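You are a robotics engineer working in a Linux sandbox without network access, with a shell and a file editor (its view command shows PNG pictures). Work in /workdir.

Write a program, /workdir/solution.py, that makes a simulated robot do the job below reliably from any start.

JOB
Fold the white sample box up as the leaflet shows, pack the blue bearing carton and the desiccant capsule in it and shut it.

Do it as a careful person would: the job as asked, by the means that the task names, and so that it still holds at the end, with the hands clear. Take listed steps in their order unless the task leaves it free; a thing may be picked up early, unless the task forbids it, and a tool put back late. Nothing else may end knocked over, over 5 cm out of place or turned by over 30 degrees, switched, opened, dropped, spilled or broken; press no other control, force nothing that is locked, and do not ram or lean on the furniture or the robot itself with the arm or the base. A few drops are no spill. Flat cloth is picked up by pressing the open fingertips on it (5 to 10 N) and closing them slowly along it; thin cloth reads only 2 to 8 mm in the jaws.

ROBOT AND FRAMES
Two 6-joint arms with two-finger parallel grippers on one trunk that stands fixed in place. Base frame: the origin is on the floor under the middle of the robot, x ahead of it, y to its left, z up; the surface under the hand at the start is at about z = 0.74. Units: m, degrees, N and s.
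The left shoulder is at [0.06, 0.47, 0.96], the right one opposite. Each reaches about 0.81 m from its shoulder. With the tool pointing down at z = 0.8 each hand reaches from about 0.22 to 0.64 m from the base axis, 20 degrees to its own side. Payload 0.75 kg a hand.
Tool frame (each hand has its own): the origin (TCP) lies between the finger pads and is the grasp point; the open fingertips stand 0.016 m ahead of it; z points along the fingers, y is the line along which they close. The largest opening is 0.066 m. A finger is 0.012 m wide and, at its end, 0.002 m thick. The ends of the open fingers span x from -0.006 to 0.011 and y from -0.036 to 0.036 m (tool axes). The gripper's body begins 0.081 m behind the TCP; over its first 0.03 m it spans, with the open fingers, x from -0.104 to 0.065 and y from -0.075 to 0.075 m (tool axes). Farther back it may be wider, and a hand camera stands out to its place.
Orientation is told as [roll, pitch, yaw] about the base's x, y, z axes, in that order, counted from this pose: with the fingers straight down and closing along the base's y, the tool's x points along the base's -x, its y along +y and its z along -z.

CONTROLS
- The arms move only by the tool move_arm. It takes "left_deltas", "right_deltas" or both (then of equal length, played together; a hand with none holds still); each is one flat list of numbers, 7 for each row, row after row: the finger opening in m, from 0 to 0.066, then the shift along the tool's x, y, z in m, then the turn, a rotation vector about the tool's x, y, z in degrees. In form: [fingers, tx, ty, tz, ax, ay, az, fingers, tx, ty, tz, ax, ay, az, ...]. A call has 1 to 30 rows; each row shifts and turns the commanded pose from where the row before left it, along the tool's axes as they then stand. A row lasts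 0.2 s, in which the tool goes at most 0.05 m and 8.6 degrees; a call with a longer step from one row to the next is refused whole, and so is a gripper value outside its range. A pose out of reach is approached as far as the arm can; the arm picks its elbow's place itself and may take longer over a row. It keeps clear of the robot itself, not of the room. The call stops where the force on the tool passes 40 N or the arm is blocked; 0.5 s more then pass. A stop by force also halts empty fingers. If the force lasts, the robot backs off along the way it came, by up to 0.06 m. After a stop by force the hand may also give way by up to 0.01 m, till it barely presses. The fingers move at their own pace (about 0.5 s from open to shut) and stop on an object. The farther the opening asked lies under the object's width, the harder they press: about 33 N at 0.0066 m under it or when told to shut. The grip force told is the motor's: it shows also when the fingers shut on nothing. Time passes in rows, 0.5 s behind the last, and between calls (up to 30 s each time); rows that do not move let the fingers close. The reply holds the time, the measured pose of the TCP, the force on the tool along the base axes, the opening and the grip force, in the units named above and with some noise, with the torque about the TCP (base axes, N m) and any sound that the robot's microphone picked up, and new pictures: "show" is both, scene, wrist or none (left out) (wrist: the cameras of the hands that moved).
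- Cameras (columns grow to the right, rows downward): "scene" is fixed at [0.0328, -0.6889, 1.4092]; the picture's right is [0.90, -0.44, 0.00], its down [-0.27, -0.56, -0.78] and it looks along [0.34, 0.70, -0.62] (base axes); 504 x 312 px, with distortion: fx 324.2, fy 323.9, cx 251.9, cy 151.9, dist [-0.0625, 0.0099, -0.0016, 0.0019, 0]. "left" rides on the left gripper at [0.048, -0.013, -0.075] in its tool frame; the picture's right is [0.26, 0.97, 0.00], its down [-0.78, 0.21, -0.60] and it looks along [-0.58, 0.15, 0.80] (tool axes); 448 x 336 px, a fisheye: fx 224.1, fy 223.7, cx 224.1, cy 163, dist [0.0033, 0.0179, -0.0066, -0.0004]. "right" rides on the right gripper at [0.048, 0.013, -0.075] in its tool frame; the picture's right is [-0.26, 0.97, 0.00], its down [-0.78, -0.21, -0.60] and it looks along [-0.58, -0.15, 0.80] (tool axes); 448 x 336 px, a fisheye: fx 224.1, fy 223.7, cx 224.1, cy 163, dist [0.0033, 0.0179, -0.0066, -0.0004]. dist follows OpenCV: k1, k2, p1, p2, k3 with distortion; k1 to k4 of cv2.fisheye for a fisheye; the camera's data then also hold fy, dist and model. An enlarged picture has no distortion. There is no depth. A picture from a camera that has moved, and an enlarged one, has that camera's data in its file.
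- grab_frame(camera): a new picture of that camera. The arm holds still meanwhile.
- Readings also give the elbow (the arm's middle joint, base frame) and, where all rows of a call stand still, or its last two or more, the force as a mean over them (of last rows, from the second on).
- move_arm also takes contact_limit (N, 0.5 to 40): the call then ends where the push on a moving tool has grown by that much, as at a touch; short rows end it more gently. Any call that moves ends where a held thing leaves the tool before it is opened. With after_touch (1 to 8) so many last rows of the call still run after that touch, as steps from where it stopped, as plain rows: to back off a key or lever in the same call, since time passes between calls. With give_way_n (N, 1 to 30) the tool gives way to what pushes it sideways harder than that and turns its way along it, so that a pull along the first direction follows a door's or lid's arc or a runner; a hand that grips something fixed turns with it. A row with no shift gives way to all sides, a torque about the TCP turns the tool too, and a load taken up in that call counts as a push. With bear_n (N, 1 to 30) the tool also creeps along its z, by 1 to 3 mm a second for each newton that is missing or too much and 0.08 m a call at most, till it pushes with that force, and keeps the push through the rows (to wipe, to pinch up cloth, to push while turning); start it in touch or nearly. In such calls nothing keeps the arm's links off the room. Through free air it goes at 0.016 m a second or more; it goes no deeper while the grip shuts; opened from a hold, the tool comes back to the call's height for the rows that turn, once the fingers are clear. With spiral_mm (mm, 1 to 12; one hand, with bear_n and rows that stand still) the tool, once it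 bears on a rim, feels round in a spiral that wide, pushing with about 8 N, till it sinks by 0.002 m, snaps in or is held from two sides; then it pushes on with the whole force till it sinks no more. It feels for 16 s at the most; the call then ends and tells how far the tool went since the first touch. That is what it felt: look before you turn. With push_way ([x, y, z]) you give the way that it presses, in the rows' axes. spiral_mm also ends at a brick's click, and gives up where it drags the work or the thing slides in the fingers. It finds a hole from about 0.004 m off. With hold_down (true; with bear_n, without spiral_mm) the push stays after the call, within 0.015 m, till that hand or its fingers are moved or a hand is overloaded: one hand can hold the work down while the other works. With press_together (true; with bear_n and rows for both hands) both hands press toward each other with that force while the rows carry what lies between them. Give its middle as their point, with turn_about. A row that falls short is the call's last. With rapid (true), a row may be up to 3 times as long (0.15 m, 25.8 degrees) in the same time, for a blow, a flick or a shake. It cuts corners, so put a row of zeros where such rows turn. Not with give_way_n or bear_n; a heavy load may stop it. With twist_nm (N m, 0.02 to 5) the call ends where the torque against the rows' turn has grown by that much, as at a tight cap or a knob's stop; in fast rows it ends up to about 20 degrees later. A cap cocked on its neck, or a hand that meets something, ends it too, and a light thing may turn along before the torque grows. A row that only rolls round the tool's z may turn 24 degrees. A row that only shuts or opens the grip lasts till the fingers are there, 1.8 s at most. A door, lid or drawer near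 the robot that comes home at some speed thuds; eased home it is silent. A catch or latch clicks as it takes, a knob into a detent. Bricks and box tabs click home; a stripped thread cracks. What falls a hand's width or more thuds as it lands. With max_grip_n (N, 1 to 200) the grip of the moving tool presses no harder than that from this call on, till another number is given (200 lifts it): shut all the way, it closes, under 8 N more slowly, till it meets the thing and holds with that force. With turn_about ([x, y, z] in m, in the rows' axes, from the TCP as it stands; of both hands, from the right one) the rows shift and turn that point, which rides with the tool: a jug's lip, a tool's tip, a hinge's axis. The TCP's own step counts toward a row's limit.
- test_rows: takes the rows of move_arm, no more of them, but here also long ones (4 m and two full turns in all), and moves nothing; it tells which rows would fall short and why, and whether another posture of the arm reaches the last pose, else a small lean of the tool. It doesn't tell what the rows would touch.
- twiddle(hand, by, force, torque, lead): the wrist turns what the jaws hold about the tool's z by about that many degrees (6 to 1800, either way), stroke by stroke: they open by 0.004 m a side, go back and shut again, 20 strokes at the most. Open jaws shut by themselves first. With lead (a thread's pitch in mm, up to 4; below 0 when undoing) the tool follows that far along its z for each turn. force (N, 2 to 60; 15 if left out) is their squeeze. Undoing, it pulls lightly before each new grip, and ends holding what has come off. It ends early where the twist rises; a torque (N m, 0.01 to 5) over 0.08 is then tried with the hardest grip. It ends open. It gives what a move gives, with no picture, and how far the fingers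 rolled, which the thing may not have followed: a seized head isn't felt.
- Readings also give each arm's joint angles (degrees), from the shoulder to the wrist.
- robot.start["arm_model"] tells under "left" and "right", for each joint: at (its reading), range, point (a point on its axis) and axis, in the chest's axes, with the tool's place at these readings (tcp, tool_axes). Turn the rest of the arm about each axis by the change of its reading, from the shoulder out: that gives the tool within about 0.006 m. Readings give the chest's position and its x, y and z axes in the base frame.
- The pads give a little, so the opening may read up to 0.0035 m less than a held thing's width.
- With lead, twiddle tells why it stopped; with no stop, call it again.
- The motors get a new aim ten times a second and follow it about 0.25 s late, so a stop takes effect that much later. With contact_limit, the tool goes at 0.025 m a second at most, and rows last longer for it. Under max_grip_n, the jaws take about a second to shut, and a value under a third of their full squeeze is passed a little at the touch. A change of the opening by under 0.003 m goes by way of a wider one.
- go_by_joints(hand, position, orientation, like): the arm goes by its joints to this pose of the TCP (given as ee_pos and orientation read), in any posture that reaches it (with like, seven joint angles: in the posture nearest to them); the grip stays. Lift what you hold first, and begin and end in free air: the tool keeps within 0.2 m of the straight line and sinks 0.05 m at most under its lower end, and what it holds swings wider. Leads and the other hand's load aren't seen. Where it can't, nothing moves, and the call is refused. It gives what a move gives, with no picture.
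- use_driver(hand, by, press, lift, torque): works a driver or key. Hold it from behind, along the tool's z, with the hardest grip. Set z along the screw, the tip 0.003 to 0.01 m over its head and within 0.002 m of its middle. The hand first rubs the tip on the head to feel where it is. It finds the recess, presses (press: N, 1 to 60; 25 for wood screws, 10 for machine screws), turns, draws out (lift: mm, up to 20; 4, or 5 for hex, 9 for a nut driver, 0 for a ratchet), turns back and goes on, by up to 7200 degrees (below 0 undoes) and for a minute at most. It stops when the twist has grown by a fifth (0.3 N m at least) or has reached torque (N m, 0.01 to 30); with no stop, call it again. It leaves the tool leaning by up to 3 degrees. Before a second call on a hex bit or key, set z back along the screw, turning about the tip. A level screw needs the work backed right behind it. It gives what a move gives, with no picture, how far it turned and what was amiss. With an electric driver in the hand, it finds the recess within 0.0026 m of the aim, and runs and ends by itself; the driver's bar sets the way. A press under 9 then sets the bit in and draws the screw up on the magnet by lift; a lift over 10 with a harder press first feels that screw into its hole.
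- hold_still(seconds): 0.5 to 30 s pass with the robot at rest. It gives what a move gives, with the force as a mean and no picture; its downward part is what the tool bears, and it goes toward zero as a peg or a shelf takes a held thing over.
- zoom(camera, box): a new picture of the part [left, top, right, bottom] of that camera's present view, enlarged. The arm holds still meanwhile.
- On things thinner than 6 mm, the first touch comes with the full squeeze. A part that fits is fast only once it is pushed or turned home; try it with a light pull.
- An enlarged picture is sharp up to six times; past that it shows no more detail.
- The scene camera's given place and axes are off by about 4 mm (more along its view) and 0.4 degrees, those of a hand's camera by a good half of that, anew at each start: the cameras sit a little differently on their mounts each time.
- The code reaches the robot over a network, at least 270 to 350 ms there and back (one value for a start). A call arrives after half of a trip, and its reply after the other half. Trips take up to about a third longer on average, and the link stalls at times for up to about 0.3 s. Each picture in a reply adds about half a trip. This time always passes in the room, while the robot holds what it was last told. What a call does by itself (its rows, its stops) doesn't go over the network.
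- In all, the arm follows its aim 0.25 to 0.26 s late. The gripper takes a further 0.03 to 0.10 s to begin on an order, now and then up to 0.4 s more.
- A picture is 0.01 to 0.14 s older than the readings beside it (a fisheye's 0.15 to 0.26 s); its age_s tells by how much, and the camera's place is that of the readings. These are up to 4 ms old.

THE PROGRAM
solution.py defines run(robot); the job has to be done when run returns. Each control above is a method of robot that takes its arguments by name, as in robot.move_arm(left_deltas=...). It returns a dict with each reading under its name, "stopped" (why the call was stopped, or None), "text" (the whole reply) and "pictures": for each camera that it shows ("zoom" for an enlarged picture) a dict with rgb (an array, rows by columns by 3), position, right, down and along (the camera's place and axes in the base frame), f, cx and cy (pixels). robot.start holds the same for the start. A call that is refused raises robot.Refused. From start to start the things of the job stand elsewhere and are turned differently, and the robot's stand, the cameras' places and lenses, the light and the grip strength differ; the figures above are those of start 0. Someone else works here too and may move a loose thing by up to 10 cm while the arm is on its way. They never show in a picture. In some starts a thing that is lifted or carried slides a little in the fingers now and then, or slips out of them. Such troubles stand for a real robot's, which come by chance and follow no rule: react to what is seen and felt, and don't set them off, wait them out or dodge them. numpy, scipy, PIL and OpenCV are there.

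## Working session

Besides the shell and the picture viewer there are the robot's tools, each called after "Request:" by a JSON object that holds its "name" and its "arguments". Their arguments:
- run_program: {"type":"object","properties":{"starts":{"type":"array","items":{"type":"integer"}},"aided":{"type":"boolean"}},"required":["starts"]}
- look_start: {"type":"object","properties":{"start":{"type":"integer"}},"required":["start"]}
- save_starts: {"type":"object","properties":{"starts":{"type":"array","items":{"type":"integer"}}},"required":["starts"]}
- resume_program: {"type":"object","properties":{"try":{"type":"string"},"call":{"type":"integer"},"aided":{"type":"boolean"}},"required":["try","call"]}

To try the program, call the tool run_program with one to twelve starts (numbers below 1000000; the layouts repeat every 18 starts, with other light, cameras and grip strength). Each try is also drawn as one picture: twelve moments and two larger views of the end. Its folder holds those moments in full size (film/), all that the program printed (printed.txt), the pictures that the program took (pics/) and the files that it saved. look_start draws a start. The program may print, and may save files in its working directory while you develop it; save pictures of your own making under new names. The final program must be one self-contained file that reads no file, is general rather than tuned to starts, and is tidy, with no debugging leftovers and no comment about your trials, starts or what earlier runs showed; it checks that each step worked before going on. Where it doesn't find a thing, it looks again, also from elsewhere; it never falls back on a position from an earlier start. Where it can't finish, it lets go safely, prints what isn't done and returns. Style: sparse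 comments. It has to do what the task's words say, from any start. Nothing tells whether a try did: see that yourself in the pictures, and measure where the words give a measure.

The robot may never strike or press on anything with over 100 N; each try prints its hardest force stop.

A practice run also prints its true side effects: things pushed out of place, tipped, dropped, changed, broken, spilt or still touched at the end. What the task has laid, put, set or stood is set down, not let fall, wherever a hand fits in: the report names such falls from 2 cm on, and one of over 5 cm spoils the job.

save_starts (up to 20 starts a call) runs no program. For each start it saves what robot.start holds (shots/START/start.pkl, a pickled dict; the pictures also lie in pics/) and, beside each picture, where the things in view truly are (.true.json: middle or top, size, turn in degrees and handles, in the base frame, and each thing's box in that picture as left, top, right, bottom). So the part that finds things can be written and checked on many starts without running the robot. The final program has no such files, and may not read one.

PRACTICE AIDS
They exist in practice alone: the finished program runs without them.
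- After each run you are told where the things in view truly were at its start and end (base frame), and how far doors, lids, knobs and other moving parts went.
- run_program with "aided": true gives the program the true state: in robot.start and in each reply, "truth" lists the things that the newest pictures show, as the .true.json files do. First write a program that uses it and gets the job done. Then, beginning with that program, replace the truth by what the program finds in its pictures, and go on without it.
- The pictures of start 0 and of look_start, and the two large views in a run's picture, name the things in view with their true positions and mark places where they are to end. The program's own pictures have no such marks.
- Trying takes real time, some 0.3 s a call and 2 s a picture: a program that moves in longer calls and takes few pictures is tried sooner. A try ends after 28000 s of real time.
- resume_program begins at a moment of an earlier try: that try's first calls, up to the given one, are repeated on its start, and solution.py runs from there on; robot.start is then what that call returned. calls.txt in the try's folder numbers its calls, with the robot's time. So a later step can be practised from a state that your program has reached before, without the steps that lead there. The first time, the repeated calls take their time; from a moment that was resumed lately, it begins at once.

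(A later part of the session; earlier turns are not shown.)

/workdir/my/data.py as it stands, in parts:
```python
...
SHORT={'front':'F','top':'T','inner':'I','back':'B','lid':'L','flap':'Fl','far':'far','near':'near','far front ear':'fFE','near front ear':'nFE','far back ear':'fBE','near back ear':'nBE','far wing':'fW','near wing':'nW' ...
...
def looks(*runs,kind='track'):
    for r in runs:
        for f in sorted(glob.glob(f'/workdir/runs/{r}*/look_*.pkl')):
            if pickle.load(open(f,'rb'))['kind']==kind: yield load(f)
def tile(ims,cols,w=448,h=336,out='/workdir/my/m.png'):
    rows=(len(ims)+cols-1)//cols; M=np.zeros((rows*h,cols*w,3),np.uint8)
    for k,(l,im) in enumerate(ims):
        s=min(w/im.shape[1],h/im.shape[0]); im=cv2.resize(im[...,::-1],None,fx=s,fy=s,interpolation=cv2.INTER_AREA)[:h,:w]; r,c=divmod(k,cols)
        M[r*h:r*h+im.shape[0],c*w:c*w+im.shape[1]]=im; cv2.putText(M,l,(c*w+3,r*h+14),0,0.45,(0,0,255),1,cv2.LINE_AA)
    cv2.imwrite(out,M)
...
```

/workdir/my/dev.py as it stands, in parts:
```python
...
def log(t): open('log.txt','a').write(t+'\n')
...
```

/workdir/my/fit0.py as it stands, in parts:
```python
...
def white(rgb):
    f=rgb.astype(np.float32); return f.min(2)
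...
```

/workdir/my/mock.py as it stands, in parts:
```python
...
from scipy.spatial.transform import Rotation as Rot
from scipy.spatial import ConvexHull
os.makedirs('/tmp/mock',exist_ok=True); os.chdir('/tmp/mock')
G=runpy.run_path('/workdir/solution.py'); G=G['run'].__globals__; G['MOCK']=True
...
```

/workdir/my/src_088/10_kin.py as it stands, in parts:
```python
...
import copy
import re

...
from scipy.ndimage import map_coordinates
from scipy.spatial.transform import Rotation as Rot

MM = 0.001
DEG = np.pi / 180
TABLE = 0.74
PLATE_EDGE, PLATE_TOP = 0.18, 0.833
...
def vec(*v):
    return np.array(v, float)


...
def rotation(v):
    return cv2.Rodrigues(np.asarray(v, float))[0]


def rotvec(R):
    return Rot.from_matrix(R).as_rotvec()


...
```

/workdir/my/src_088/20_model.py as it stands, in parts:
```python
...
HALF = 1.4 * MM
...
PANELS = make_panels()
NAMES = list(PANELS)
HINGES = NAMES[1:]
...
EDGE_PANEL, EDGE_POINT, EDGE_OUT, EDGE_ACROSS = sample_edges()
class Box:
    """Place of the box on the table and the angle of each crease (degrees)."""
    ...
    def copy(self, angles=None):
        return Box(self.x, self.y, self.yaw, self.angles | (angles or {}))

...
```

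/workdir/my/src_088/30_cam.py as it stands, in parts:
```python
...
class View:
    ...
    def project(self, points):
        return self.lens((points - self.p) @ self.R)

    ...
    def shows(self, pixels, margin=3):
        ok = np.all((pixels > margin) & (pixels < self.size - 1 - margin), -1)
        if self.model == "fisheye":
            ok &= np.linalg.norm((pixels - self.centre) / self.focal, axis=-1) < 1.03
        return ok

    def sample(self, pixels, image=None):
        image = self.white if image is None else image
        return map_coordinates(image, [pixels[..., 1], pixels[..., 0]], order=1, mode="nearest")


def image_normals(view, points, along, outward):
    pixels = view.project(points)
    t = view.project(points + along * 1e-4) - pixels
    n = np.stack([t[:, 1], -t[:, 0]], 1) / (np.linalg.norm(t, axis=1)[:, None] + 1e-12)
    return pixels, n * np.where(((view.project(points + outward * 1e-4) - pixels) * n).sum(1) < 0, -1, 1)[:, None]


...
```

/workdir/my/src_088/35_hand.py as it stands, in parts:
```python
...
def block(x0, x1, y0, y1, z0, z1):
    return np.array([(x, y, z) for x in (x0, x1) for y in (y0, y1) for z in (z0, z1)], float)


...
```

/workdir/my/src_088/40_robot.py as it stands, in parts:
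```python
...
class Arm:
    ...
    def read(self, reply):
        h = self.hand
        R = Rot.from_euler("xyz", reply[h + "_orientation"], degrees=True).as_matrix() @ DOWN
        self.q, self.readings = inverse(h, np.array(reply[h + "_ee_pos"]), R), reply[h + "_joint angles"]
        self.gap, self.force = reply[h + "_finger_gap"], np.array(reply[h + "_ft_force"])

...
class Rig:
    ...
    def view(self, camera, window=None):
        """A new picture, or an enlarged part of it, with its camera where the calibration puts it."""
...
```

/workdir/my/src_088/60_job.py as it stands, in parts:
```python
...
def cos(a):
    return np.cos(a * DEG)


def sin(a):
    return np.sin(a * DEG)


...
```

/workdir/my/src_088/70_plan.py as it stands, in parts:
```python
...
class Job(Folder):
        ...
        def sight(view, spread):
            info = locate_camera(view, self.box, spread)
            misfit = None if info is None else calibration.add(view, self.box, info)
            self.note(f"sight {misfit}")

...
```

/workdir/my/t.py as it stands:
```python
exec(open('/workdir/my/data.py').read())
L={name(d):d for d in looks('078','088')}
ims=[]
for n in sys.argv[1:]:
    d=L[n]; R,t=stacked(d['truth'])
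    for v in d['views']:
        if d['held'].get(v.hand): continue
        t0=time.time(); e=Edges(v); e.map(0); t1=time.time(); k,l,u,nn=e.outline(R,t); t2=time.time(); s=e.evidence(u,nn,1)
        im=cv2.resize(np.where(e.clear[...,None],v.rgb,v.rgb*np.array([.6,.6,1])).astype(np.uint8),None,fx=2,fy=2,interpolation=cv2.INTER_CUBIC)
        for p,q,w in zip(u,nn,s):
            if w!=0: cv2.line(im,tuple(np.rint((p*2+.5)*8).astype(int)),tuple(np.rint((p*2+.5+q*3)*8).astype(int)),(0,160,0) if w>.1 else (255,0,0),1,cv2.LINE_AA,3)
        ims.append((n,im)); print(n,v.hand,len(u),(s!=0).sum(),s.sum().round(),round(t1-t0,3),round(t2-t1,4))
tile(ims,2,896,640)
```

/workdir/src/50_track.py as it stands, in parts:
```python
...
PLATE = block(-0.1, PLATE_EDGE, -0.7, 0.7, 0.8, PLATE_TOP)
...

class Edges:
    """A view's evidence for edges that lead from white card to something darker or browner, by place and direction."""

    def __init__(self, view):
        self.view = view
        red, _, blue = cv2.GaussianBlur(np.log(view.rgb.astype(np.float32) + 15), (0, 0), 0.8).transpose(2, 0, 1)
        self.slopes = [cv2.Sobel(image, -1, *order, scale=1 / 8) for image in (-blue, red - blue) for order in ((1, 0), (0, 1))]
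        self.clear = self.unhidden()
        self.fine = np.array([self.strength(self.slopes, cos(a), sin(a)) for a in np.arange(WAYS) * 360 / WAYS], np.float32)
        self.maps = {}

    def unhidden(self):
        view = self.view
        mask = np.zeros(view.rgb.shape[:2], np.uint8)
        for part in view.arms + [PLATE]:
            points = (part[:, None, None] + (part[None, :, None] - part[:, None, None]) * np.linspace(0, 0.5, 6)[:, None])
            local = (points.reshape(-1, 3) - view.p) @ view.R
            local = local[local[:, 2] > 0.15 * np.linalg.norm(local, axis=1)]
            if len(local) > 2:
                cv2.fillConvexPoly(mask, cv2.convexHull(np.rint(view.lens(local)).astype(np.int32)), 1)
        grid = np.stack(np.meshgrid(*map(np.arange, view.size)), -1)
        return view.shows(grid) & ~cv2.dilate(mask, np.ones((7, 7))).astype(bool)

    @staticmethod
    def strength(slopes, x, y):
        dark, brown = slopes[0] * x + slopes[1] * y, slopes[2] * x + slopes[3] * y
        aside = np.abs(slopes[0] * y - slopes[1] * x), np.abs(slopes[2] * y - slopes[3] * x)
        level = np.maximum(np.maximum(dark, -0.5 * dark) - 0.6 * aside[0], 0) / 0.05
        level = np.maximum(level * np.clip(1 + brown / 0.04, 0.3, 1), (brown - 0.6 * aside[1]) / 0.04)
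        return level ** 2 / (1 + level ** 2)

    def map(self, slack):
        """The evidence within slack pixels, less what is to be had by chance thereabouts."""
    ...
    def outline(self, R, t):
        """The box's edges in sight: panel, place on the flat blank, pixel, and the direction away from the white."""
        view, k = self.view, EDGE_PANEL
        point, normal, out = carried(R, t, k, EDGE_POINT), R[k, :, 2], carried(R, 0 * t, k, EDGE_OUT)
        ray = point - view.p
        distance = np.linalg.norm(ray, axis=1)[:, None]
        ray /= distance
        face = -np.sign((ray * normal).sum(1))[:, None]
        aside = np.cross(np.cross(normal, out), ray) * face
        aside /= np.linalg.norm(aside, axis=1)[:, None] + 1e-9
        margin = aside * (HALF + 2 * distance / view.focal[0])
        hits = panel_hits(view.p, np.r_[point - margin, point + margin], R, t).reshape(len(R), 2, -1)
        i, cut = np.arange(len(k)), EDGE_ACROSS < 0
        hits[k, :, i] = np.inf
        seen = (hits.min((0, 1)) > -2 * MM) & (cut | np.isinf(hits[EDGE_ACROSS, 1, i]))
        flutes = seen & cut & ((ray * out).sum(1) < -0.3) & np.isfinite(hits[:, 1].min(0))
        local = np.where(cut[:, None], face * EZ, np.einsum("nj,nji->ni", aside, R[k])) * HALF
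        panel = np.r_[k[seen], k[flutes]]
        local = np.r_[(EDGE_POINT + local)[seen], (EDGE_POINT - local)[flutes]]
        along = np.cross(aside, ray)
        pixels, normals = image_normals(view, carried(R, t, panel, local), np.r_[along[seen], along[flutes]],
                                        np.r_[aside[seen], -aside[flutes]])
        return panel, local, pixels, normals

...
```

View /workdir/my/m.png

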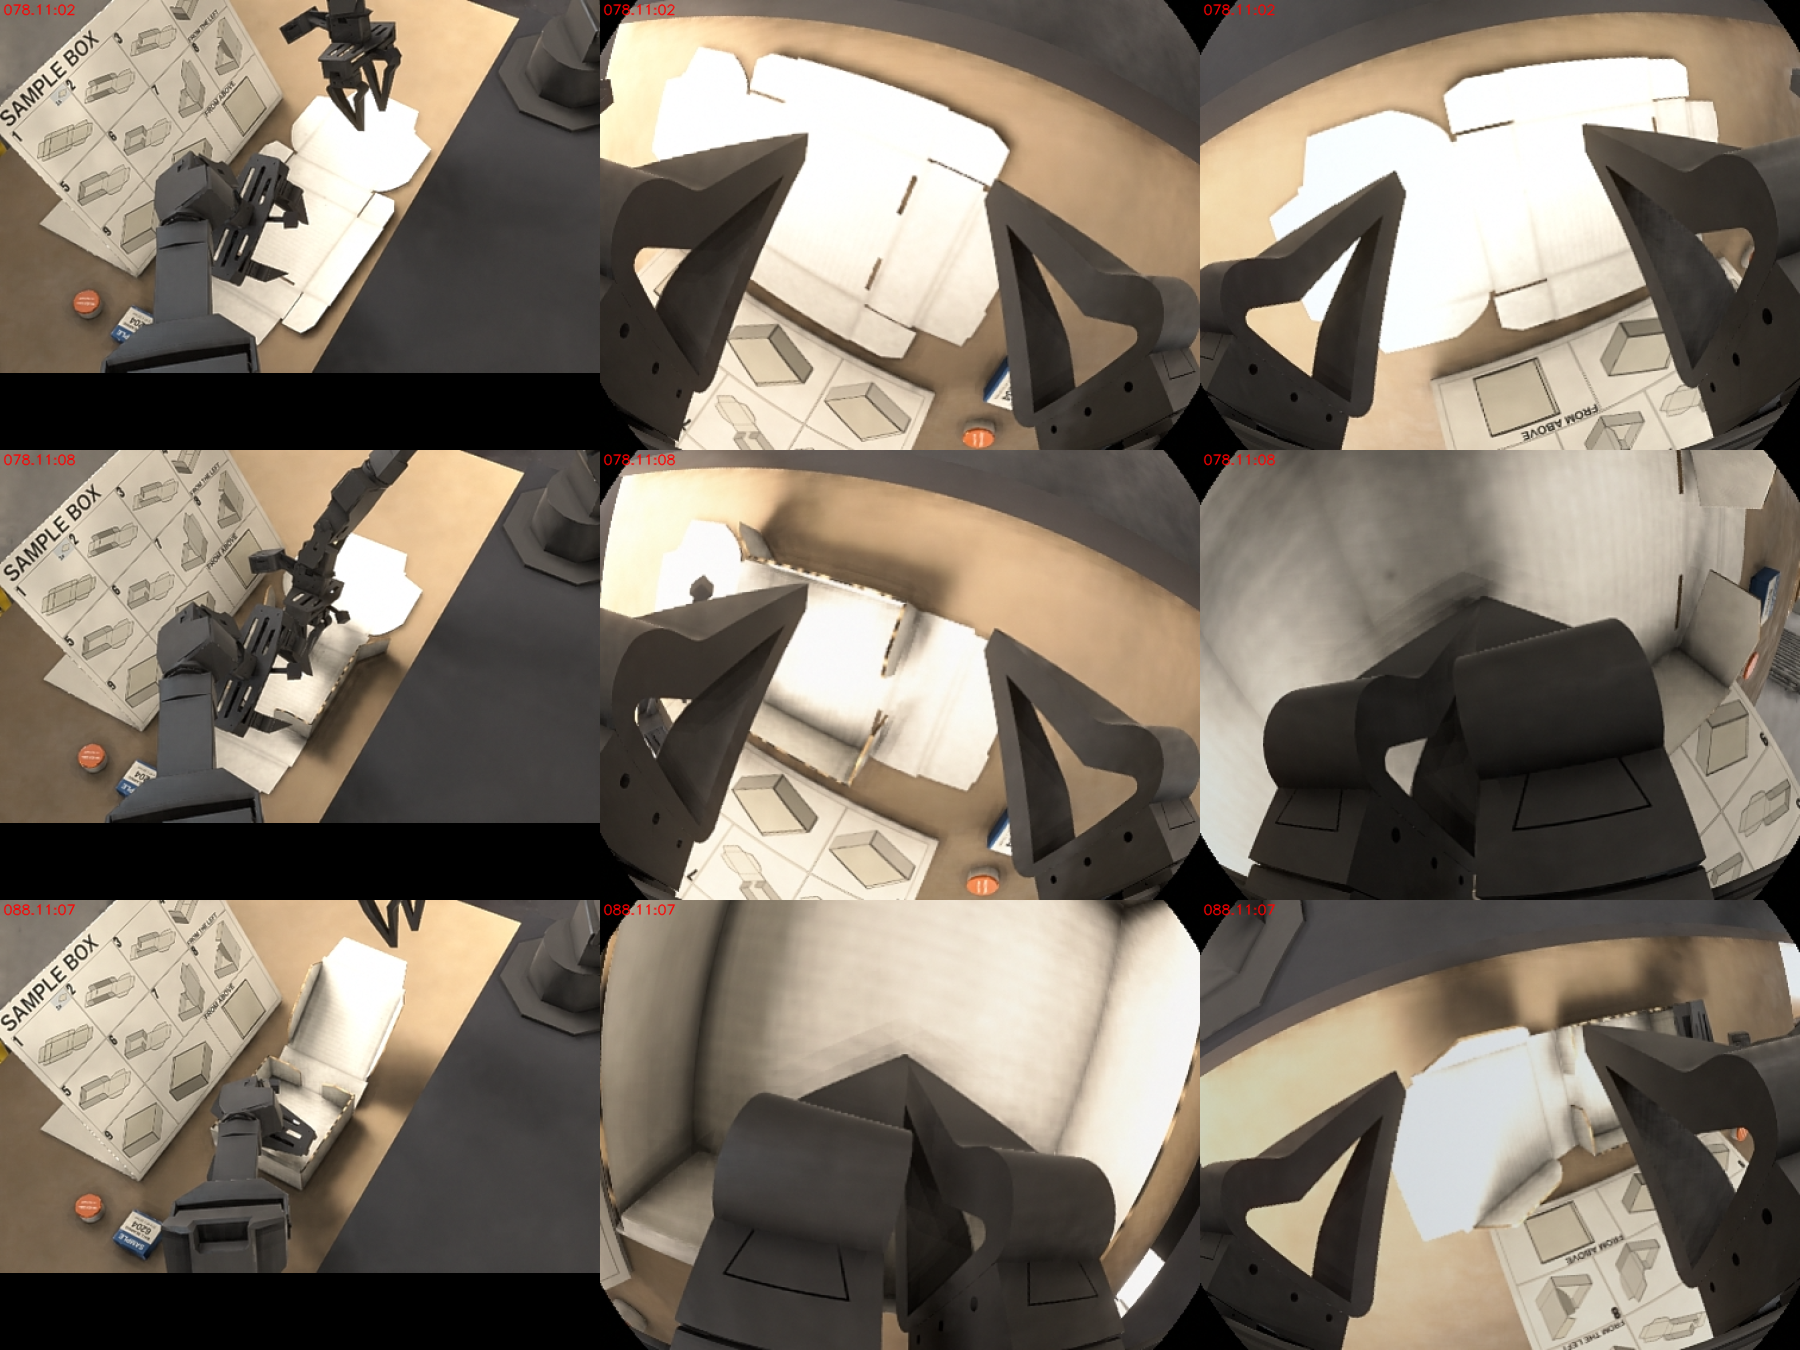

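```bash
cd /workdir && python3 - <<'E'
s=open('src/50_track.py').read()
a=s.index('    def unhidden'); b=s.index('    @staticmethod')
s=s[:a]+s[b:]
s=s.replace("self.clear = self.unhidden()","self.clear = unhidden(view)")
s=s.replace('''class Edges:''','''def unhidden(view):
    """The pixels that neither an arm nor the robot's plate covers."""
    grid = np.stack(np.meshgrid(*map(np.arange, view.size)), -1)
    coarse = grid[1::3, 1::3]
    rays = view.rays(coarse)
    covered = np.zeros(len(rays), bool)
    for part in view.arms + [PLATE]:
        faces = np.unique(ConvexHull(part - view.p).equations.round(6), axis=0)
        slope = faces[:, :3] @ rays.T
        distance = -faces[:, 3:] / np.where(slope == 0, 1e-9, slope)
        enter, leave = np.where(slope < 0, distance, 0).max(0), np.where(slope < 0, np.inf, distance).min(0)
        covered |= (0.01 < enter) & (enter < leave)
    covered = cv2.dilate(covered.reshape(coarse.shape[:2]).astype(np.uint8), np.ones((3, 3)))
    return view.shows(grid) & (cv2.resize(covered, grid.shape[1::-1]) == 0)


class Edges:''')
s=s.replace("aside = np.cross(np.cross(normal, out), ray) * face","aside = np.cross(ray, np.cross(normal, out)) * face")
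open('src/50_track.py','w').write(s)
k=open('src/10_kin.py').read()
k=k.replace("from scipy.spatial.transform","from scipy.spatial import ConvexHull\nfrom scipy.spatial.transform")
open('src/10_kin.py','w').write(k)
E
python3 my/t.py 078.11:08 088.11:07
```

```text
078.11:08 None 549 305 136.0 0.12 0.0018
078.11:08 left 525 385 151.0 0.081 0.0019
088.11:07 None 541 381 133.0 0.061 0.0018
088.11:07 right 521 373 121.0 0.052 0.0018
```

View /workdir/my/m.png

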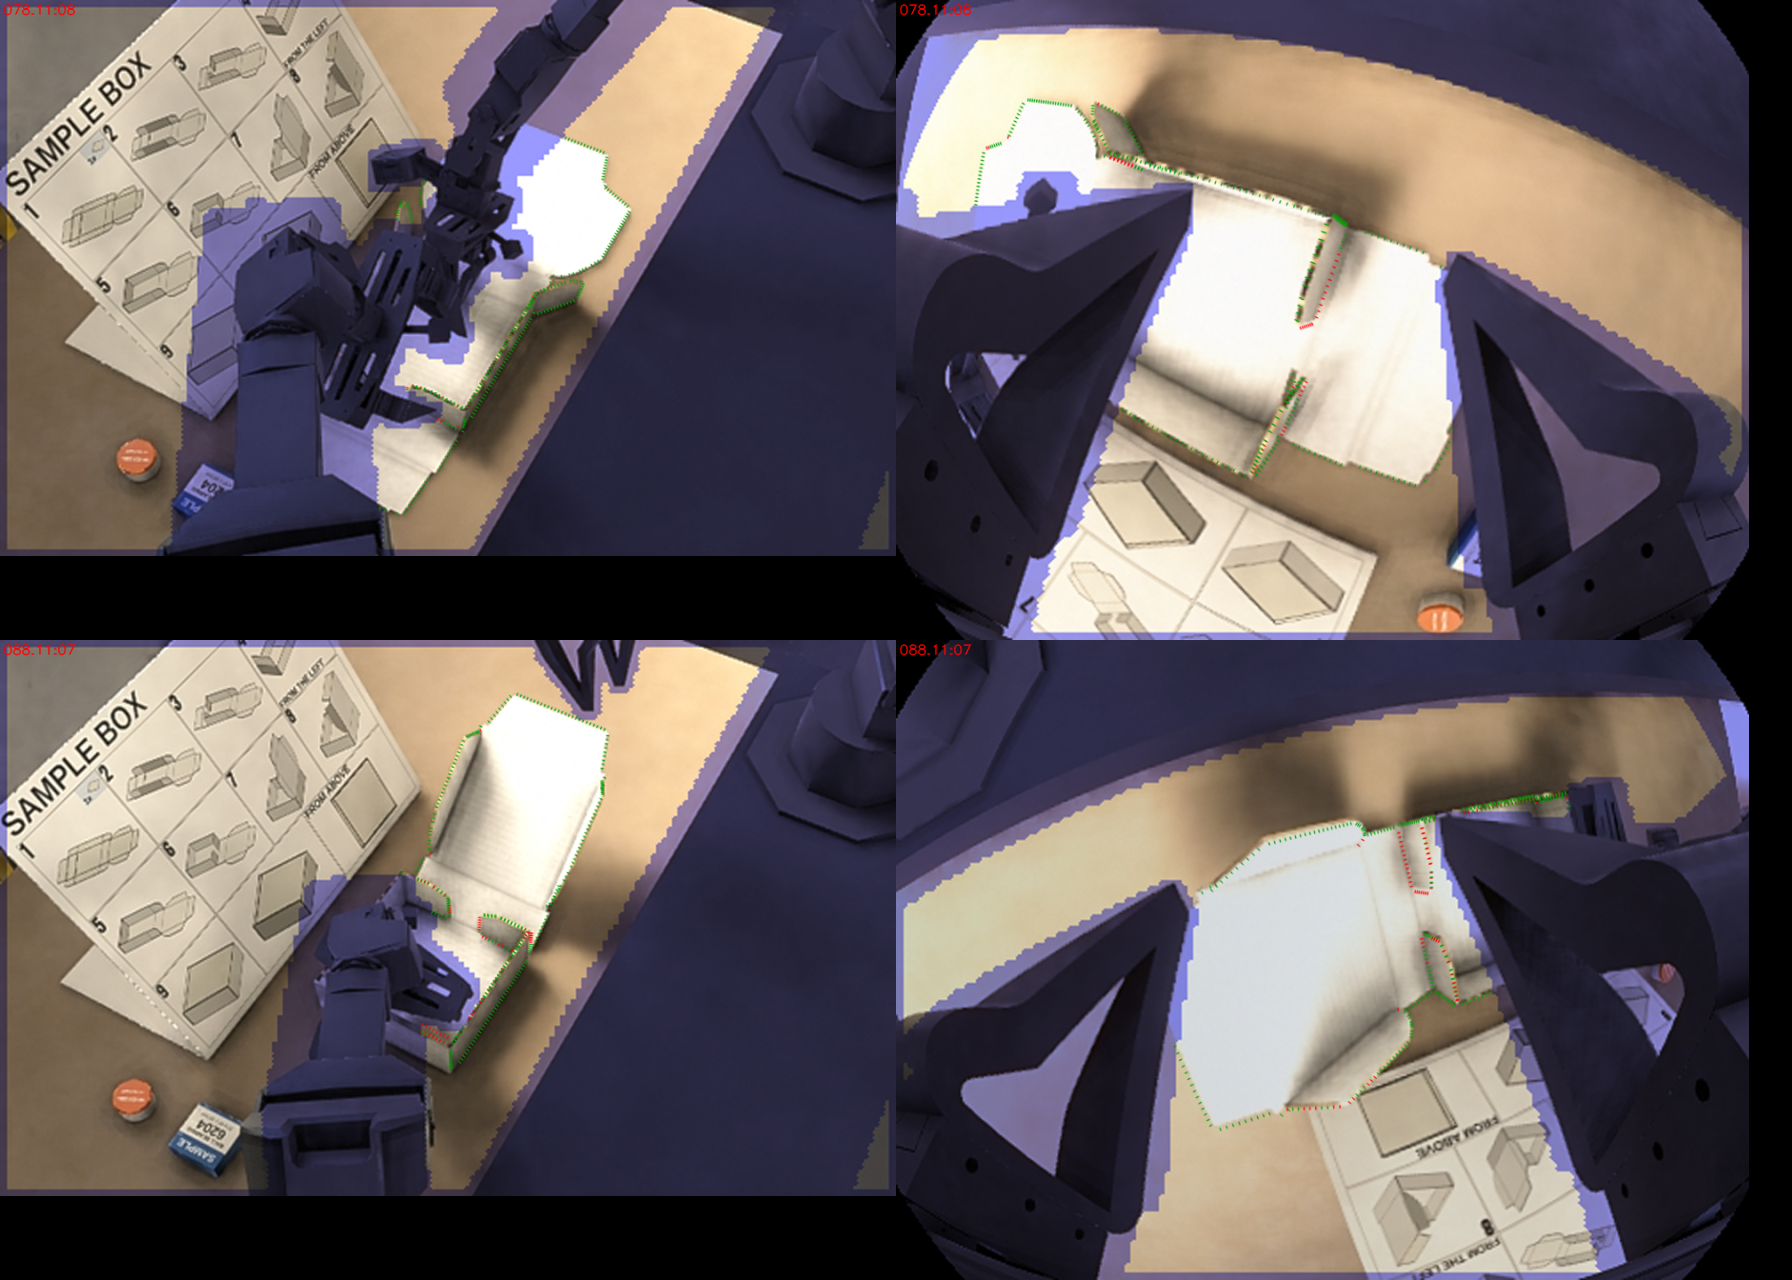

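```bash
cd /workdir && cat > src/50_track.py <<'E'


# ---------------------------------------------------------------- following the box

MAP_ORIGIN = vec(140, 335)
PLATE = block(-0.1, PLATE_EDGE, -0.7, 0.7, 0.8, PLATE_TOP)
WAYS = 16


def panel_map():
    """The index of the panel at each square mm of the flat blank, -1 beside it."""
    labels = np.full((540, 280), -1, np.int32)
    for k, name in enumerate(NAMES):
        cv2.fillPoly(labels, [np.rint((PANELS[name][3] / MM + MAP_ORIGIN) * 8).astype(np.int32)], k, shift=3)
    return labels


def hangs_on(name, hinge):
    return name is not None and (name == hinge or hangs_on(PANELS[name][0], hinge))


PANEL_MAP = panel_map()
MOVES_WITH = {hinge: np.array([hangs_on(name, hinge) for name in NAMES]) for hinge in HINGES}


def panel_hits(eye, targets, R, t):
    """For each panel and each ray from the eye to a target: how far behind the target it is hit (inf: not at all)."""
    start = np.einsum("kj,kji->ki", eye - t, R)
    rays = (targets - eye) @ R
    share = -start[:, 2:] / (rays[..., 2] + 1e-12)
    x, y = [np.clip((start[:, i:i + 1] + share * rays[..., i]) / MM + MAP_ORIGIN[i] + 0.5, 0, PANEL_MAP.shape[1 - i] - 1)
            .astype(int) for i in (0, 1)]
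    hit = (PANEL_MAP[y, x] == np.arange(len(R))[:, None]) & (share > 0)
    return np.where(hit, (share - 1) * np.linalg.norm(targets - eye, axis=1), np.inf)


def stacked(box):
    frames = box.frames()
    return [np.array([frames[name][i] for name in NAMES]) for i in (0, 1)]


def carried(R, t, panel, points):
    return np.einsum("nij,nj->ni", R[panel], points) + t[panel]


def unhidden(view):
    """The pixels that neither an arm nor the robot's plate covers."""
    grid = np.stack(np.meshgrid(*map(np.arange, view.size)), -1)
    coarse = grid[1::3, 1::3]
    rays = view.rays(coarse)
    covered = np.zeros(len(rays), bool)
    for part in view.arms + [PLATE]:
        faces = np.unique(ConvexHull(part - view.p).equations.round(6), axis=0)
        slope = faces[:, :3] @ rays.T
        distance = -faces[:, 3:] / np.where(slope == 0, 1e-9, slope)
        enter, leave = np.where(slope < 0, distance, 0).max(0), np.where(slope < 0, np.inf, distance).min(0)
        covered |= (0.01 < enter) & (enter < leave)
    covered = cv2.dilate(covered.reshape(coarse.shape[:2]).astype(np.uint8), np.ones((3, 3)))
    return view.shows(grid) & (cv2.resize(covered, grid.shape[1::-1]) == 0)


Outline = namedtuple("Outline", "panel points pixels normals weight")


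class Edges:
    """A view's evidence for edges that lead from white card to something darker or browner, by place and direction."""

    def __init__(self, view):
        self.view, self.clear, self.maps = view, unhidden(view), {}
        red, _, blue = cv2.GaussianBlur(np.log(view.rgb.astype(np.float32) + 15), (0, 0), 0.8).transpose(2, 0, 1)
        self.slopes = [cv2.Sobel(image, -1, *order, scale=1 / 8) for image in (-blue, red - blue) for order in ((1, 0), (0, 1))]
        levels = np.array([self.level(self.slopes, cos(a), sin(a)) for a in np.arange(WAYS) * 360 / WAYS], np.float32)
        self.fine = levels ** 2 / (1 + levels ** 2)

    @staticmethod
    def level(slopes, x, y):
        dark, brown = slopes[0] * x + slopes[1] * y, slopes[2] * x + slopes[3] * y
        aside = np.abs(slopes[0] * y - slopes[1] * x), np.abs(slopes[2] * y - slopes[3] * x)
        level = np.maximum(np.maximum(dark, -0.5 * dark) - 0.6 * aside[0], 0) / 0.05
        return np.maximum(level * np.clip(1 + brown / 0.04, 0.3, 1), (brown - 0.6 * aside[1]) / 0.04)

    def evidence(self, pixels, normals, slack):
        """The evidence within slack pixels, less what is to be had by chance thereabouts."""
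        if slack not in self.maps:
            disc = cv2.getStructuringElement(cv2.MORPH_ELLIPSE, (2 * slack + 1,) * 2)
            wide = [cv2.GaussianBlur(cv2.dilate(m, disc), (0, 0), 0.3 + slack / 2) for m in self.fine]
            self.maps[slack] = np.array([(m - 0.15 - 0.6 * cv2.blur(m, (8 * slack + 15,) * 2)) * self.clear for m in wide])
        way = np.rint(np.arctan2(normals[..., 1], normals[..., 0]) / (2 * np.pi) * WAYS).astype(int) % WAYS
        u = np.clip(np.rint(pixels), 0, self.view.size - 1).astype(int)
        return self.maps[slack][way, u[..., 1], u[..., 0]]

    def outline(self, R, t, every=1):
        """The box's edges in sight; their normals point away from the white."""
        view, k, across = self.view, EDGE_PANEL[::every], EDGE_ACROSS[::every]
        point, normal, out = carried(R, t, k, EDGE_POINT[::every]), R[k, :, 2], carried(R, 0 * t, k, EDGE_OUT[::every])
        distance = np.linalg.norm(point - view.p, axis=1)[:, None]
        ray, along = (point - view.p) / distance, np.cross(normal, out)
        face = np.where((ray * normal).sum(1) < 0, 1, -1)[:, None]
        aside = np.cross(ray, along) * face
        length = np.linalg.norm(aside, axis=1)
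        aside /= length[:, None] + 1e-9
        margin = aside * (HALF + 2 * distance / view.focal[0])
        hits = panel_hits(view.p, np.r_[point - margin, point + margin], R, t).reshape(len(R), 2, -1)
        i, cut = np.arange(len(k)), across < 0
        hits[k, :, i] = np.inf
        seen = (hits.min((0, 1)) > -2 * MM) & (cut | np.isinf(hits[across, 1, i]))
        on_card, open_cut = np.isfinite(hits[:, 1].min(0)), cut & ((ray * out).sum(1) < -0.3)
        flutes = seen & on_card & open_cut
        weight = every * length * np.where(on_card & ~open_cut, 0.5, 1)
        half = np.where(cut[:, None], face * normal, aside) * HALF
        points, which = np.r_[(point + half)[seen], (point - half)[flutes]], np.r_[i[seen], i[flutes]]
        pixels, normals = image_normals(view, points, along[which], np.r_[aside[seen], -aside[flutes]])
        return Outline(k[which], points, pixels, normals, weight[which])

    def nearest(self, outline, reach):
        """For each point of an outline: how far along its normal the edge lies, and how sure that is."""
        steps = np.arange(-reach - 0.5, reach + 0.6, 0.5)
        line = outline.pixels[:, None] + steps[:, None] * outline.normals[:, None]
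        level = self.level([self.view.sample(line, s) for s in self.slopes], *outline.normals.T[..., None])
        a, b, c = level[:, :-2], level[:, 1:-1], level[:, 2:]
        sure = (b >= a) & (b > c) & self.view.sample(line[:, 1:-1], self.clear)
        sure = sure * b ** 2 / (1 + b ** 2) / (1 + (steps[1:-1] / reach) ** 2)
        best = np.arange(len(line)), sure.argmax(1)
        return (steps[1:-1] + 0.25 * (a - c) / np.minimum(a - 2 * b + c, -1e-6))[best], sure[best]


def spread(reach, step):
    return np.arange(-round(reach / step), round(reach / step) + 1) * float(step)


class Sight:
    """Fits the box to pictures taken while it stood still."""

    def __init__(self, views):
        self.edges = [Edges(view) for view in views]
        self.placed = [(view.p, view.R) for view in views]

    def support(self, box, slack=1, every=1):
        """For each panel: the evidence for its edges, and the number of their points in sight."""
        R, t = stacked(box)
        total = np.zeros((2, len(NAMES)))
        for edges in self.edges:
            outline = edges.outline(R, t, every)
            evidence = edges.evidence(outline.pixels, outline.normals, slack)
            total += [np.bincount(outline.panel, outline.weight * v, len(NAMES)) for v in (evidence, evidence != 0)]
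        return total

    def shifts(self, box, reach, step, turn, turn_step, slack, every):
        """Scores the box shifted (mm) and turned (degrees) on the table; gives those places, the best first."""
        grid = np.stack(np.meshgrid(spread(reach, step), spread(reach, step), 0), -1).reshape(-1, 3) * MM
        places, scores = [], []
        for yaw in box.yaw + spread(turn, turn_step) * DEG:
            R, t = stacked(Box(box.x, box.y, yaw, box.angles))
            score = 0
            for edges in self.edges:
                outline = edges.outline(R, t, every)
                score = score + edges.evidence(edges.view.project(outline.points + grid[:, None]), outline.normals, slack) @ outline.weight
            places.append(grid + (box.x, box.y, yaw))
            scores.append(score)
        return np.concatenate(places)[np.argsort(-np.concatenate(scores))]

    def search(self, box, reach, turn):
        """The best place for the box within that many mm and degrees."""
        found = []
        for place in self.shifts(box, reach, 10, turn, 4, 5, 7)[:200]:
            if len(found) < 4 and all(np.linalg.norm((place - other) * (1, 1, 0.15)) > 0.03 for other in found):
                found.append(place)
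        found = [Box(*self.shifts(Box(*place, box.angles), 12, 3, 4.5, 1.5, 2, 4)[0], box.angles) for place in found]
        return max(found, key=lambda b: self.support(b, 2)[0].sum())

    def refine(self, box, prior, doubt):
        """Pulls the box, and a little the cameras, onto the edges; gives it and each angle's standard error."""
        box, n = box.copy(), 3 + len(HINGES)
        sigma = np.r_[0.03, 0.03, 0.3, [doubt[h] * DEG for h in HINGES], np.tile([1.5 * MM] * 3 + [0.3 * DEG] * 3, len(self.edges))]
        for reach in (4, 3, 2, 2):
            R, t = stacked(box)
            rows = []
            for v, edges in enumerate(self.edges):
                view, outline = edges.view, edges.outline(R, t)
                offset, sure = edges.nearest(outline, reach)
                P = outline.points
                G = np.stack([((view.project(P + e * 1e-5) - outline.pixels) * outline.normals).sum(1) for e in np.eye(3)], 1) / 1e-5
                J = np.zeros((len(P), len(sigma)))
                J[:, :2], J[:, 2] = G[:, :2], np.cross(P - t[0], G)[:, 2]
                for j, hinge in enumerate(HINGES, 1):
                    pivot, axis = R[j] @ PANELS[hinge][1] + t[j], R[j] @ PANELS[hinge][2]
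                    J[:, 2 + j] = np.cross(P - pivot, G) @ axis * MOVES_WITH[hinge][outline.panel]
                J[:, n + 6 * v:n + 6 * v + 6] = -np.c_[G, np.cross(P - view.p, G)]
                rows.append((J, offset, sure * outline.weight))
            J, offset, weight = map(np.concatenate, zip(*rows))
            drift = np.r_[0, 0, 0, [(box.angles[h] - prior.angles[h]) * DEG for h in HINGES],
                          np.ravel([(e.view.p - p, rotvec(e.view.R @ axes.T)) for e, (p, axes) in zip(self.edges, self.placed)])]
            x = np.zeros(len(sigma))
            for _ in range(4):
                w = 0.25 * weight / (1 + ((offset - J @ x) / (reach / 3)) ** 2)
                info = (J.T * w) @ J + np.diag(sigma ** -2)
                x = np.linalg.solve(info, (J.T * w) @ offset - drift / sigma ** 2)
            box = Box(*(x[:3] + (box.x, box.y, box.yaw)), {h: box.angles[h] + a / DEG for h, a in zip(HINGES, x[3:])})
            for edges, change in zip(self.edges, x[n:].reshape(-1, 6)):
                edges.view.p, edges.view.R = edges.view.p + change[:3], rotation(change[3:]) @ edges.view.R
        return box, dict(zip(HINGES, np.sqrt(np.diag(np.linalg.inv(info)))[3:] / DEG))
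E
sed -i 's/^import re$/import re\nfrom collections import namedtuple/' src/10_kin.py
cat > my/t4.py <<'E'
exec(open('/workdir/my/data.py').read())
FULLN={'front':'front wall','top':'wall top','inner':'inner wall','back':'back wall','lid':'lid','flap':'lid flap','far':'left side','near':'right side','far front ear':'left front ear','near front ear':'right front ear','far back ear':'left back ear','near back ear':'right back ear','far wing':'left lid wing','near wing':'right lid wing'}
for d in looks(*sys.argv[1:]):
    views=[v for v in d['views'] if not d['held'].get(v.hand)]
    t0=time.time(); S=Sight(views); t=d['truth']; p=d['prior']
    b=S.search(Box(p.x,p.y,p.yaw,t.angles),30,16); t1=time.time()
    b2,sd=S.refine(b,b,dict.fromkeys(HINGES,10)); t2=time.time()
    s=S.support(b2)
    print(name(d),f"{(b.x-t.x)/MM:.0f} {(b.y-t.y)/MM:.0f} {(b.yaw-t.yaw)/DEG:.0f} | {(b2.x-t.x)/MM:.1f} {(b2.y-t.y)/MM:.1f} {(b2.yaw-t.yaw)/DEG:.1f} q{s[0].sum()/s[1].sum():.2f}",' '.join(f"{SHORT[n]}:{b2.angles[n]-t.angles[n]:.0f}({sd[n]:.0f})"+('' if 'white sample box '+FULLN[n] in d['fresh'] else '?') for n in HINGES if abs(b2.angles[n]-t.angles[n])>2.5),f't {t1-t0:.1f} {t2-t1:.2f}')
E
python3 my/t4.py 078 088
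```

```text
078.11:00 -2 1 1 | -1.3 -0.0 -0.1 q0.61  t 0.4 0.04
078.11:01 -0 1 -0 | -1.6 -0.1 -0.1 q0.61  t 0.4 0.04
078.11:02 -1 -0 1 | -1.8 -0.3 -0.1 q0.60  t 0.4 0.04
078.11:03 -2 1 1 | -0.8 0.1 0.0 q0.60  t 0.2 0.03
078.11:04 -2 -1 -1 | -1.4 -0.3 0.2 q0.58  t 0.3 0.04
078.11:05 -1 0 0 | 0.0 0.3 -0.0 q0.47 F:-4(5) t 0.2 0.03
078.11:06 -2 1 0 | -1.1 0.4 0.1 q0.50 near:-3(0) t 0.4 0.05
078.11:07 -0 -1 -1 | 0.1 -0.9 -0.4 q0.45  t 0.3 0.03
078.11:08 -1 0 0 | -0.9 -0.3 -0.3 q0.45  t 0.3 0.03
078.11:09 0 0 0 | 0.1 -0.2 -0.4 q0.42  t 0.3 0.03
078.11:10 0 0 0 | -0.4 0.1 -0.3 q0.43  t 0.2 0.03
078.11:11 -1 1 0 | -0.6 -0.0 -0.4 q0.41  t 0.3 0.03
078.11:12 0 0 0 | 0.3 -0.3 -0.5 q0.41  t 0.3 0.04
078.11:13 -2 -0 -0 | -0.8 0.6 0.1 q0.45 near:-3(0) t 0.4 0.04
078.11:14 -0 -1 0 | -0.6 0.5 -0.2 q0.47 nFE:-3(5) t 0.4 0.05
078.11:15 -2 2 0 | -1.6 0.2 -0.3 q0.46 near:-3(1) nFE:-3(5) t 0.4 0.05
078.11:16 -2 1 -1 | -0.9 0.4 -0.4 q0.47 near:-3(0) t 0.4 0.05
088.11:00 -1 0 -1 | -0.5 0.3 -0.5 q0.34 nFE:-8(2) t 0.3 0.03
088.11:01 -1 0 1 | -0.4 1.1 -0.2 q0.44  t 0.2 0.03
088.11:02 0 0 0 | -0.3 0.9 -0.1 q0.44  t 0.3 0.03
088.11:03 -1 2 -1 | -0.7 0.7 -0.2 q0.44 nFE:-3(5) t 0.2 0.03
088.11:04 0 0 -1 | -0.6 0.5 -0.4 q0.42 nFE:-4(5) t 0.2 0.03
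088.11:05 -3 1 1 | -0.5 1.5 -0.0 q0.40 near:-3(1) nBE:4(3) t 0.2 0.03
088.11:06 0 2 -1 | -1.6 1.8 -0.1 q0.41 near:-3(1) nFE:-4(6) t 0.2 0.03
088.11:07 -4 2 1 | -1.8 0.8 -0.3 q0.39 near:-3(1) nFE:-4(7) nBE:4(3) t 0.2 0.03
088.11:08 -2 1 -0 | -0.6 1.1 -0.1 q0.35 nFE:-4(5) t 0.2 0.03
088.11:09 -3 0 0 | -0.6 1.2 -0.2 q0.33 F:3(4) Fl:-6(3) nFE:-3(5) t 0.2 0.03
088.11:12 0 1 0 | -0.4 0.5 -0.1 q0.30 Fl:-7(3) fFE:-3(7)? nFE:-6(3)? t 0.3 0.05
088.11:15 0 0 0 | -0.4 0.7 -0.1 q0.30 Fl:-7(3) nFE:-6(3)? t 0.4 0.05
088.11:17 1 -3 -1 | -0.0 0.9 -0.0 q0.46 far:3(1) near:3(1) nFE:3(8)? t 0.3 0.04
```

```bash
cd /workdir && cat >> src/50_track.py <<'E'

    def scan(self, box, hinges, prior, doubt):
        """Tries all angles of one crease, or of a few in a row; gives the best box and its lead over any other fit."""
        def worth(b, slack, every):
            return self.support(b, slack, every)[0].sum() - sum(min(abs(b.angles[h] - prior.angles[h]) / doubt[h], 3) * 2 for h in hinges)

        def apart(a, b):
            return np.abs(np.cumsum([a.angles[h] - b.angles[h] for h in hinges])[[0, -1]]).max() > 10

        if len(hinges) == 1:
            trials = [(a,) for a in np.arange(*LIMITS[hinges[0].split()[-1]], 5.0)]
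        else:
            trials = [(a, *[(b - a) / (len(hinges) - 1)] * (len(hinges) - 1))
                      for a in np.arange(0, 100, 7.5) for b in np.arange(*LIMITS[hinges[-1]]) if -8 < b - a < 95 * len(hinges) - 80]
        trials = [box.copy(dict(zip(hinges, angles))) for angles in trials]
        trials = [b for b in trials if carried(*stacked(b), EDGE_PANEL, EDGE_POINT)[:, 2].min() > TABLE - 8 * MM]
        rivals = []
        for trial in sorted(trials, key=lambda b: -worth(b, 3, 3)):
            if len(rivals) < 2 + len(hinges) and all(apart(trial, other) for other in rivals):
                rivals.append(trial)
        fits = []
        for rival in rivals + [box]:
            fit = self.refine(rival, prior.copy({h: rival.angles[h] for h in hinges}), doubt)[0]
            fits.append((worth(fit, 1, 1), fit))
        top, best = max(fits, key=lambda fit: fit[0])
        return best, min([top - value for value, fit in fits if apart(fit, best)] + [99])


LIMITS = {"far": (0, 136), "near": (0, 136), "ear": (-50, 161), "wing": (-10, 151), "flap": (-25, 151),
          "lid": (0, 200, 4), "inner": (0, 285, 12)}
CHAINS = [("far",), ("near",), ("front", "top", "inner"), ("back", "lid")] + [(h,) for h in HINGES if h.split()[-1] in ("ear", "wing", "flap")]


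def track(prior, views, hinges):
    """The box as the views show it after these creases were worked, how well it fits, and whether that is sure."""
    sight = Sight(views)
    doubt = {h: 25 if h in hinges else 6 for h in HINGES}
    for reach, turn in ((30, 16), (120, 40)):
        box = sight.refine(sight.search(prior, reach, turn), prior, doubt)[0]
        leads = {}
        for chain in CHAINS:
            evidence, count = sight.support(box)[:, np.any([MOVES_WITH[chain[0]]] if len(chain) > 1 else [np.array(NAMES) == chain[0]], 0)].sum(1)
            if chain[0] in hinges or chain[-1] in hinges or (count > 8 and evidence < 0.15 * count):
                box, leads[chain] = sight.scan(box, chain, prior, doubt)
        box, errors = sight.refine(box, prior.copy({h: box.angles[h] for chain in leads for h in chain}), doubt)
        evidence, count = sight.support(box).sum(1)
        if evidence > 0.25 * count and evidence > 60:
            break
    return box, evidence, count, leads, errors
E
cat > my/t5.py <<'E'
exec(open('/workdir/my/data.py').read())
FULLN={'front':'front wall','top':'wall top','inner':'inner wall','back':'back wall','lid':'lid','flap':'lid flap','far':'left side','near':'right side','far front ear':'left front ear','near front ear':'right front ear','far back ear':'left back ear','near back ear':'right back ear','far wing':'left lid wing','near wing':'right lid wing'}
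import os
rng=np.random.default_rng(0); W=int(os.environ.get('W',0))
for d in looks(*sys.argv[1:]):
    views=[v for v in d['views'] if not d['held'].get(v.hand)]
    t0=time.time(); t=d['truth']; p=d['prior']
    if W: p=p.copy({h:(0 if t.angles[h]>40 else 80) for h in d['hinges'][:1]}); p.x+=rng.uniform(-1,1)*W*MM; p.y+=rng.uniform(-1,1)*W*MM
    b,ev,cnt,leads,sd=track(p,views,d['hinges'])
    print(name(d),f"{(b.x-t.x)/MM:.1f} {(b.y-t.y)/MM:.1f} {(b.yaw-t.yaw)/DEG:.1f} q{ev/cnt:.2f}/{cnt:.0f}",' '.join(f"{SHORT[n]}:{b.angles[n]-t.angles[n]:.0f}({sd[n]:.0f})"+('' if 'white sample box '+FULLN[n] in d['fresh'] else '?') for n in HINGES if abs(b.angles[n]-t.angles[n])>3.5 or n in d['hinges']),'| leads',' '.join(f'{SHORT[c[0]]}:{v:.0f}' for c,v in leads.items()),f't{time.time()-t0:.1f}')
E
python3 my/t5.py 078 079 082 088
```

```text
078.11:00 -1.4 -0.0 -0.1 q0.61/662 near:-1(2) | leads near:99 t0.9
078.11:01 -1.6 -0.1 -0.1 q0.60/653  | leads  t0.5
078.11:02 -1.8 -0.3 -0.1 q0.60/684 far:2(2)? | leads far:60 t0.8
078.11:03 -0.9 0.2 0.0 q0.49/488 far:31(1) fFE:23(6) fBE:24(2) | leads far:28 t0.6
078.11:04 -1.5 -0.2 0.2 q0.58/616  | leads  t0.5
078.11:05 -0.4 0.3 0.1 q0.41/520 near:-9(1) nFE:36(2) nBE:4(1) | leads near:76 nBE:5 t0.8
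078.11:06 -1.1 0.4 0.1 q0.49/846  | leads  t0.6
078.11:07 0.1 -0.9 -0.4 q0.45/636 far:-2(2) fFE:-1(1) | leads far:99 fFE:9 t0.7
078.11:08 -0.9 -0.3 -0.3 q0.45/526 near:-1(1) nFE:-1(1) | leads near:99 nFE:20 t0.6
078.11:09 0.1 -0.2 -0.4 q0.42/610 near:-1(1) | leads near:73 t0.5
078.11:10 -0.4 0.1 -0.3 q0.42/614 far:0(2) | leads far:29 t0.5
078.11:11 -0.6 -0.0 -0.4 q0.41/613 F:-2(3) T:3(16)? I:-1(16) | leads F:99 t0.9
078.11:12 0.2 -0.1 -0.5 q0.40/626 F:-1(2) T:9(12) I:-10(12) | leads F:34 t0.9
078.11:13 -0.8 1.0 0.1 q0.45/763 F:-3(2) T:22(13) I:-21(12) | leads F:37 t1.4
078.11:14 -0.9 0.3 -0.2 q0.47/728 F:-1(2) T:-2(16) I:-1(15) | leads F:12 t1.4
078.11:15 -1.6 0.3 -0.3 q0.47/716 F:-0(2) T:-2(16) I:-0(14) | leads F:11 t1.3
078.11:16 -0.9 0.4 -0.4 q0.46/727 F:-3(2) T:15(13) I:-17(13) | leads F:17 t1.3
079.11:00 0.2 0.4 -0.1 q0.40/658 F:-3(3) T:15(16) I:-10(13) | leads F:11 t0.9
079.11:01 0.4 0.3 -0.2 q0.41/659 F:-3(3) T:15(15) I:-11(13) | leads F:14 t0.9
079.11:02 -1.1 0.6 -0.2 q0.45/792 F:-2(2) T:14(15) I:-14(13) | leads F:16 t1.3
079.11:03 0.6 0.5 -0.2 q0.30/658 F:0(2) T:1(6) I:-70(6) | leads F:9 fFE:1 nFE:12 t1.2
082.11:00 -1.1 0.2 -0.1 q0.47/775 F:-0(2) T:-5(15) I:5(14) | leads F:25 t1.3
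082.11:01 -0.8 0.5 -0.1 q0.44/503 F:-3(2) T:6(15) I:-5(15) | leads F:2 t0.9
082.11:02 -1.4 1.0 -0.1 q0.48/720 F:-2(2) T:2(13) I:-1(13) | leads F:14 t1.4
082.11:03 -0.8 0.8 -0.1 q0.48/722 F:-2(2) T:2(12) I:-1(12) | leads F:24 t1.3
088.11:00 -0.3 -0.7 -0.5 q0.28/669 F:-12(1) T:-2(24) I:2(25) far:-5(2) fFE:6(2) nFE:-116(4) | leads F:12 fFE:0 nFE:4 t1.3
088.11:01 -0.5 1.1 -0.1 q0.45/563 fBE:1(1) nFE:5(6) | leads fBE:23 nFE:4 t0.7
088.11:02 -0.2 0.9 -0.1 q0.44/540 nBE:1(2) | leads nFE:4 nBE:8 t0.7
088.11:03 -0.7 0.7 -0.2 q0.44/517 B:1(2) L:-1(3) nFE:-4(4) | leads B:99 nFE:3 t1.2
088.11:04 -0.5 0.5 -0.4 q0.42/599 B:1(2) L:-1(3) | leads B:99 nFE:4 nBE:20 t1.5
088.11:05 -0.5 1.4 -0.0 q0.40/598 B:0(2) L:-0(3) fW:-1(2)? nBE:5(2) | leads B:99 fW:6 nFE:5 nBE:4 t1.5
088.11:06 -1.1 1.4 -0.2 q0.37/649 B:-1(2) L:2(3) fW:23(1)? nBE:4(3) | leads B:99 fW:9 nFE:4 nBE:9 t1.5
088.11:07 -1.7 0.9 -0.4 q0.34/635 B:0(3) L:-1(4) Fl:6(5) nW:15(2) | leads B:99 nFE:1 nBE:7 nW:4 t1.5
088.11:08 -0.6 1.3 -0.1 q0.35/676 B:0(3) L:-1(3) nW:-1(1) | leads B:99 nFE:5 nW:28 t1.4
088.11:09 -0.6 0.2 -0.2 q0.34/690 B:-1(3) L:2(5) Fl:-6(3) nFE:5(5) | leads B:40 Fl:15 nFE:5 t1.5
088.11:12 -0.4 0.1 -0.1 q0.31/964 Fl:-5(2) nFE:7(5)? | leads fFE:5 nFE:6 t1.1
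088.11:15 -0.4 0.2 -0.1 q0.31/1013 Fl:-4(2) nFE:7(5)? | leads fFE:5 nFE:6 t1.1
088.11:17 0.1 0.9 -0.0 q0.47/463 B:-1(2) L:1(2) Fl:4(25) nFE:4(6)? | leads B:4 Fl:1 nFE:0 t1.8
```

```bash
cd /workdir && cat > my/t.py <<'E'
exec(open('/workdir/my/data.py').read())
runs=sorted({n[:3] for n in sys.argv[1:]})
L={name(d):d for d in looks(*runs)}
ims=[]
for n in sys.argv[1:]:
    d=L[n]; views=[v for v in d['views'] if not d['held'].get(v.hand)]
    b=track(d['prior'],views,d['hinges']); b=b[0] if isinstance(b,tuple) else b
    for v in views:
        e=Edges(v); o=e.outline(*stacked(b)); s=e.evidence(o.pixels,o.normals,1); ot=e.outline(*stacked(Box(b.x,b.y,b.yaw,d['truth'].angles)))
        u=o.pixels[s!=0]
        if len(u)<5: continue
        lo=np.clip(u.min(0)-15,0,None).astype(int); hi=np.minimum(u.max(0)+15,v.size).astype(int); z=min(600/(hi-lo)[0],450/(hi-lo)[1])
        raw=cv2.resize(v.rgb[lo[1]:hi[1],lo[0]:hi[0]],None,fx=z,fy=z,interpolation=cv2.INTER_CUBIC); im=raw.copy()
        f=lambda p:tuple(np.rint(((p-lo+.5)*z-.5)*8).astype(int))
        for p in ot.pixels: cv2.circle(im,f(p),8,(0,0,255),-1,cv2.LINE_AA,3)
        for p,q,w in zip(o.pixels,o.normals,s):
            if w!=0: cv2.line(im,f(p),f(p+q*4/z),(0,160,0) if w>.1 else (255,0,0),1,cv2.LINE_AA,3)
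        ims+=[(n,raw),(n,im)]
tile(ims,4,480,360)
E
python3 my/t.py 079.11:03 088.11:00 088.11:06 088.11:07
```

```text
(no output)
```

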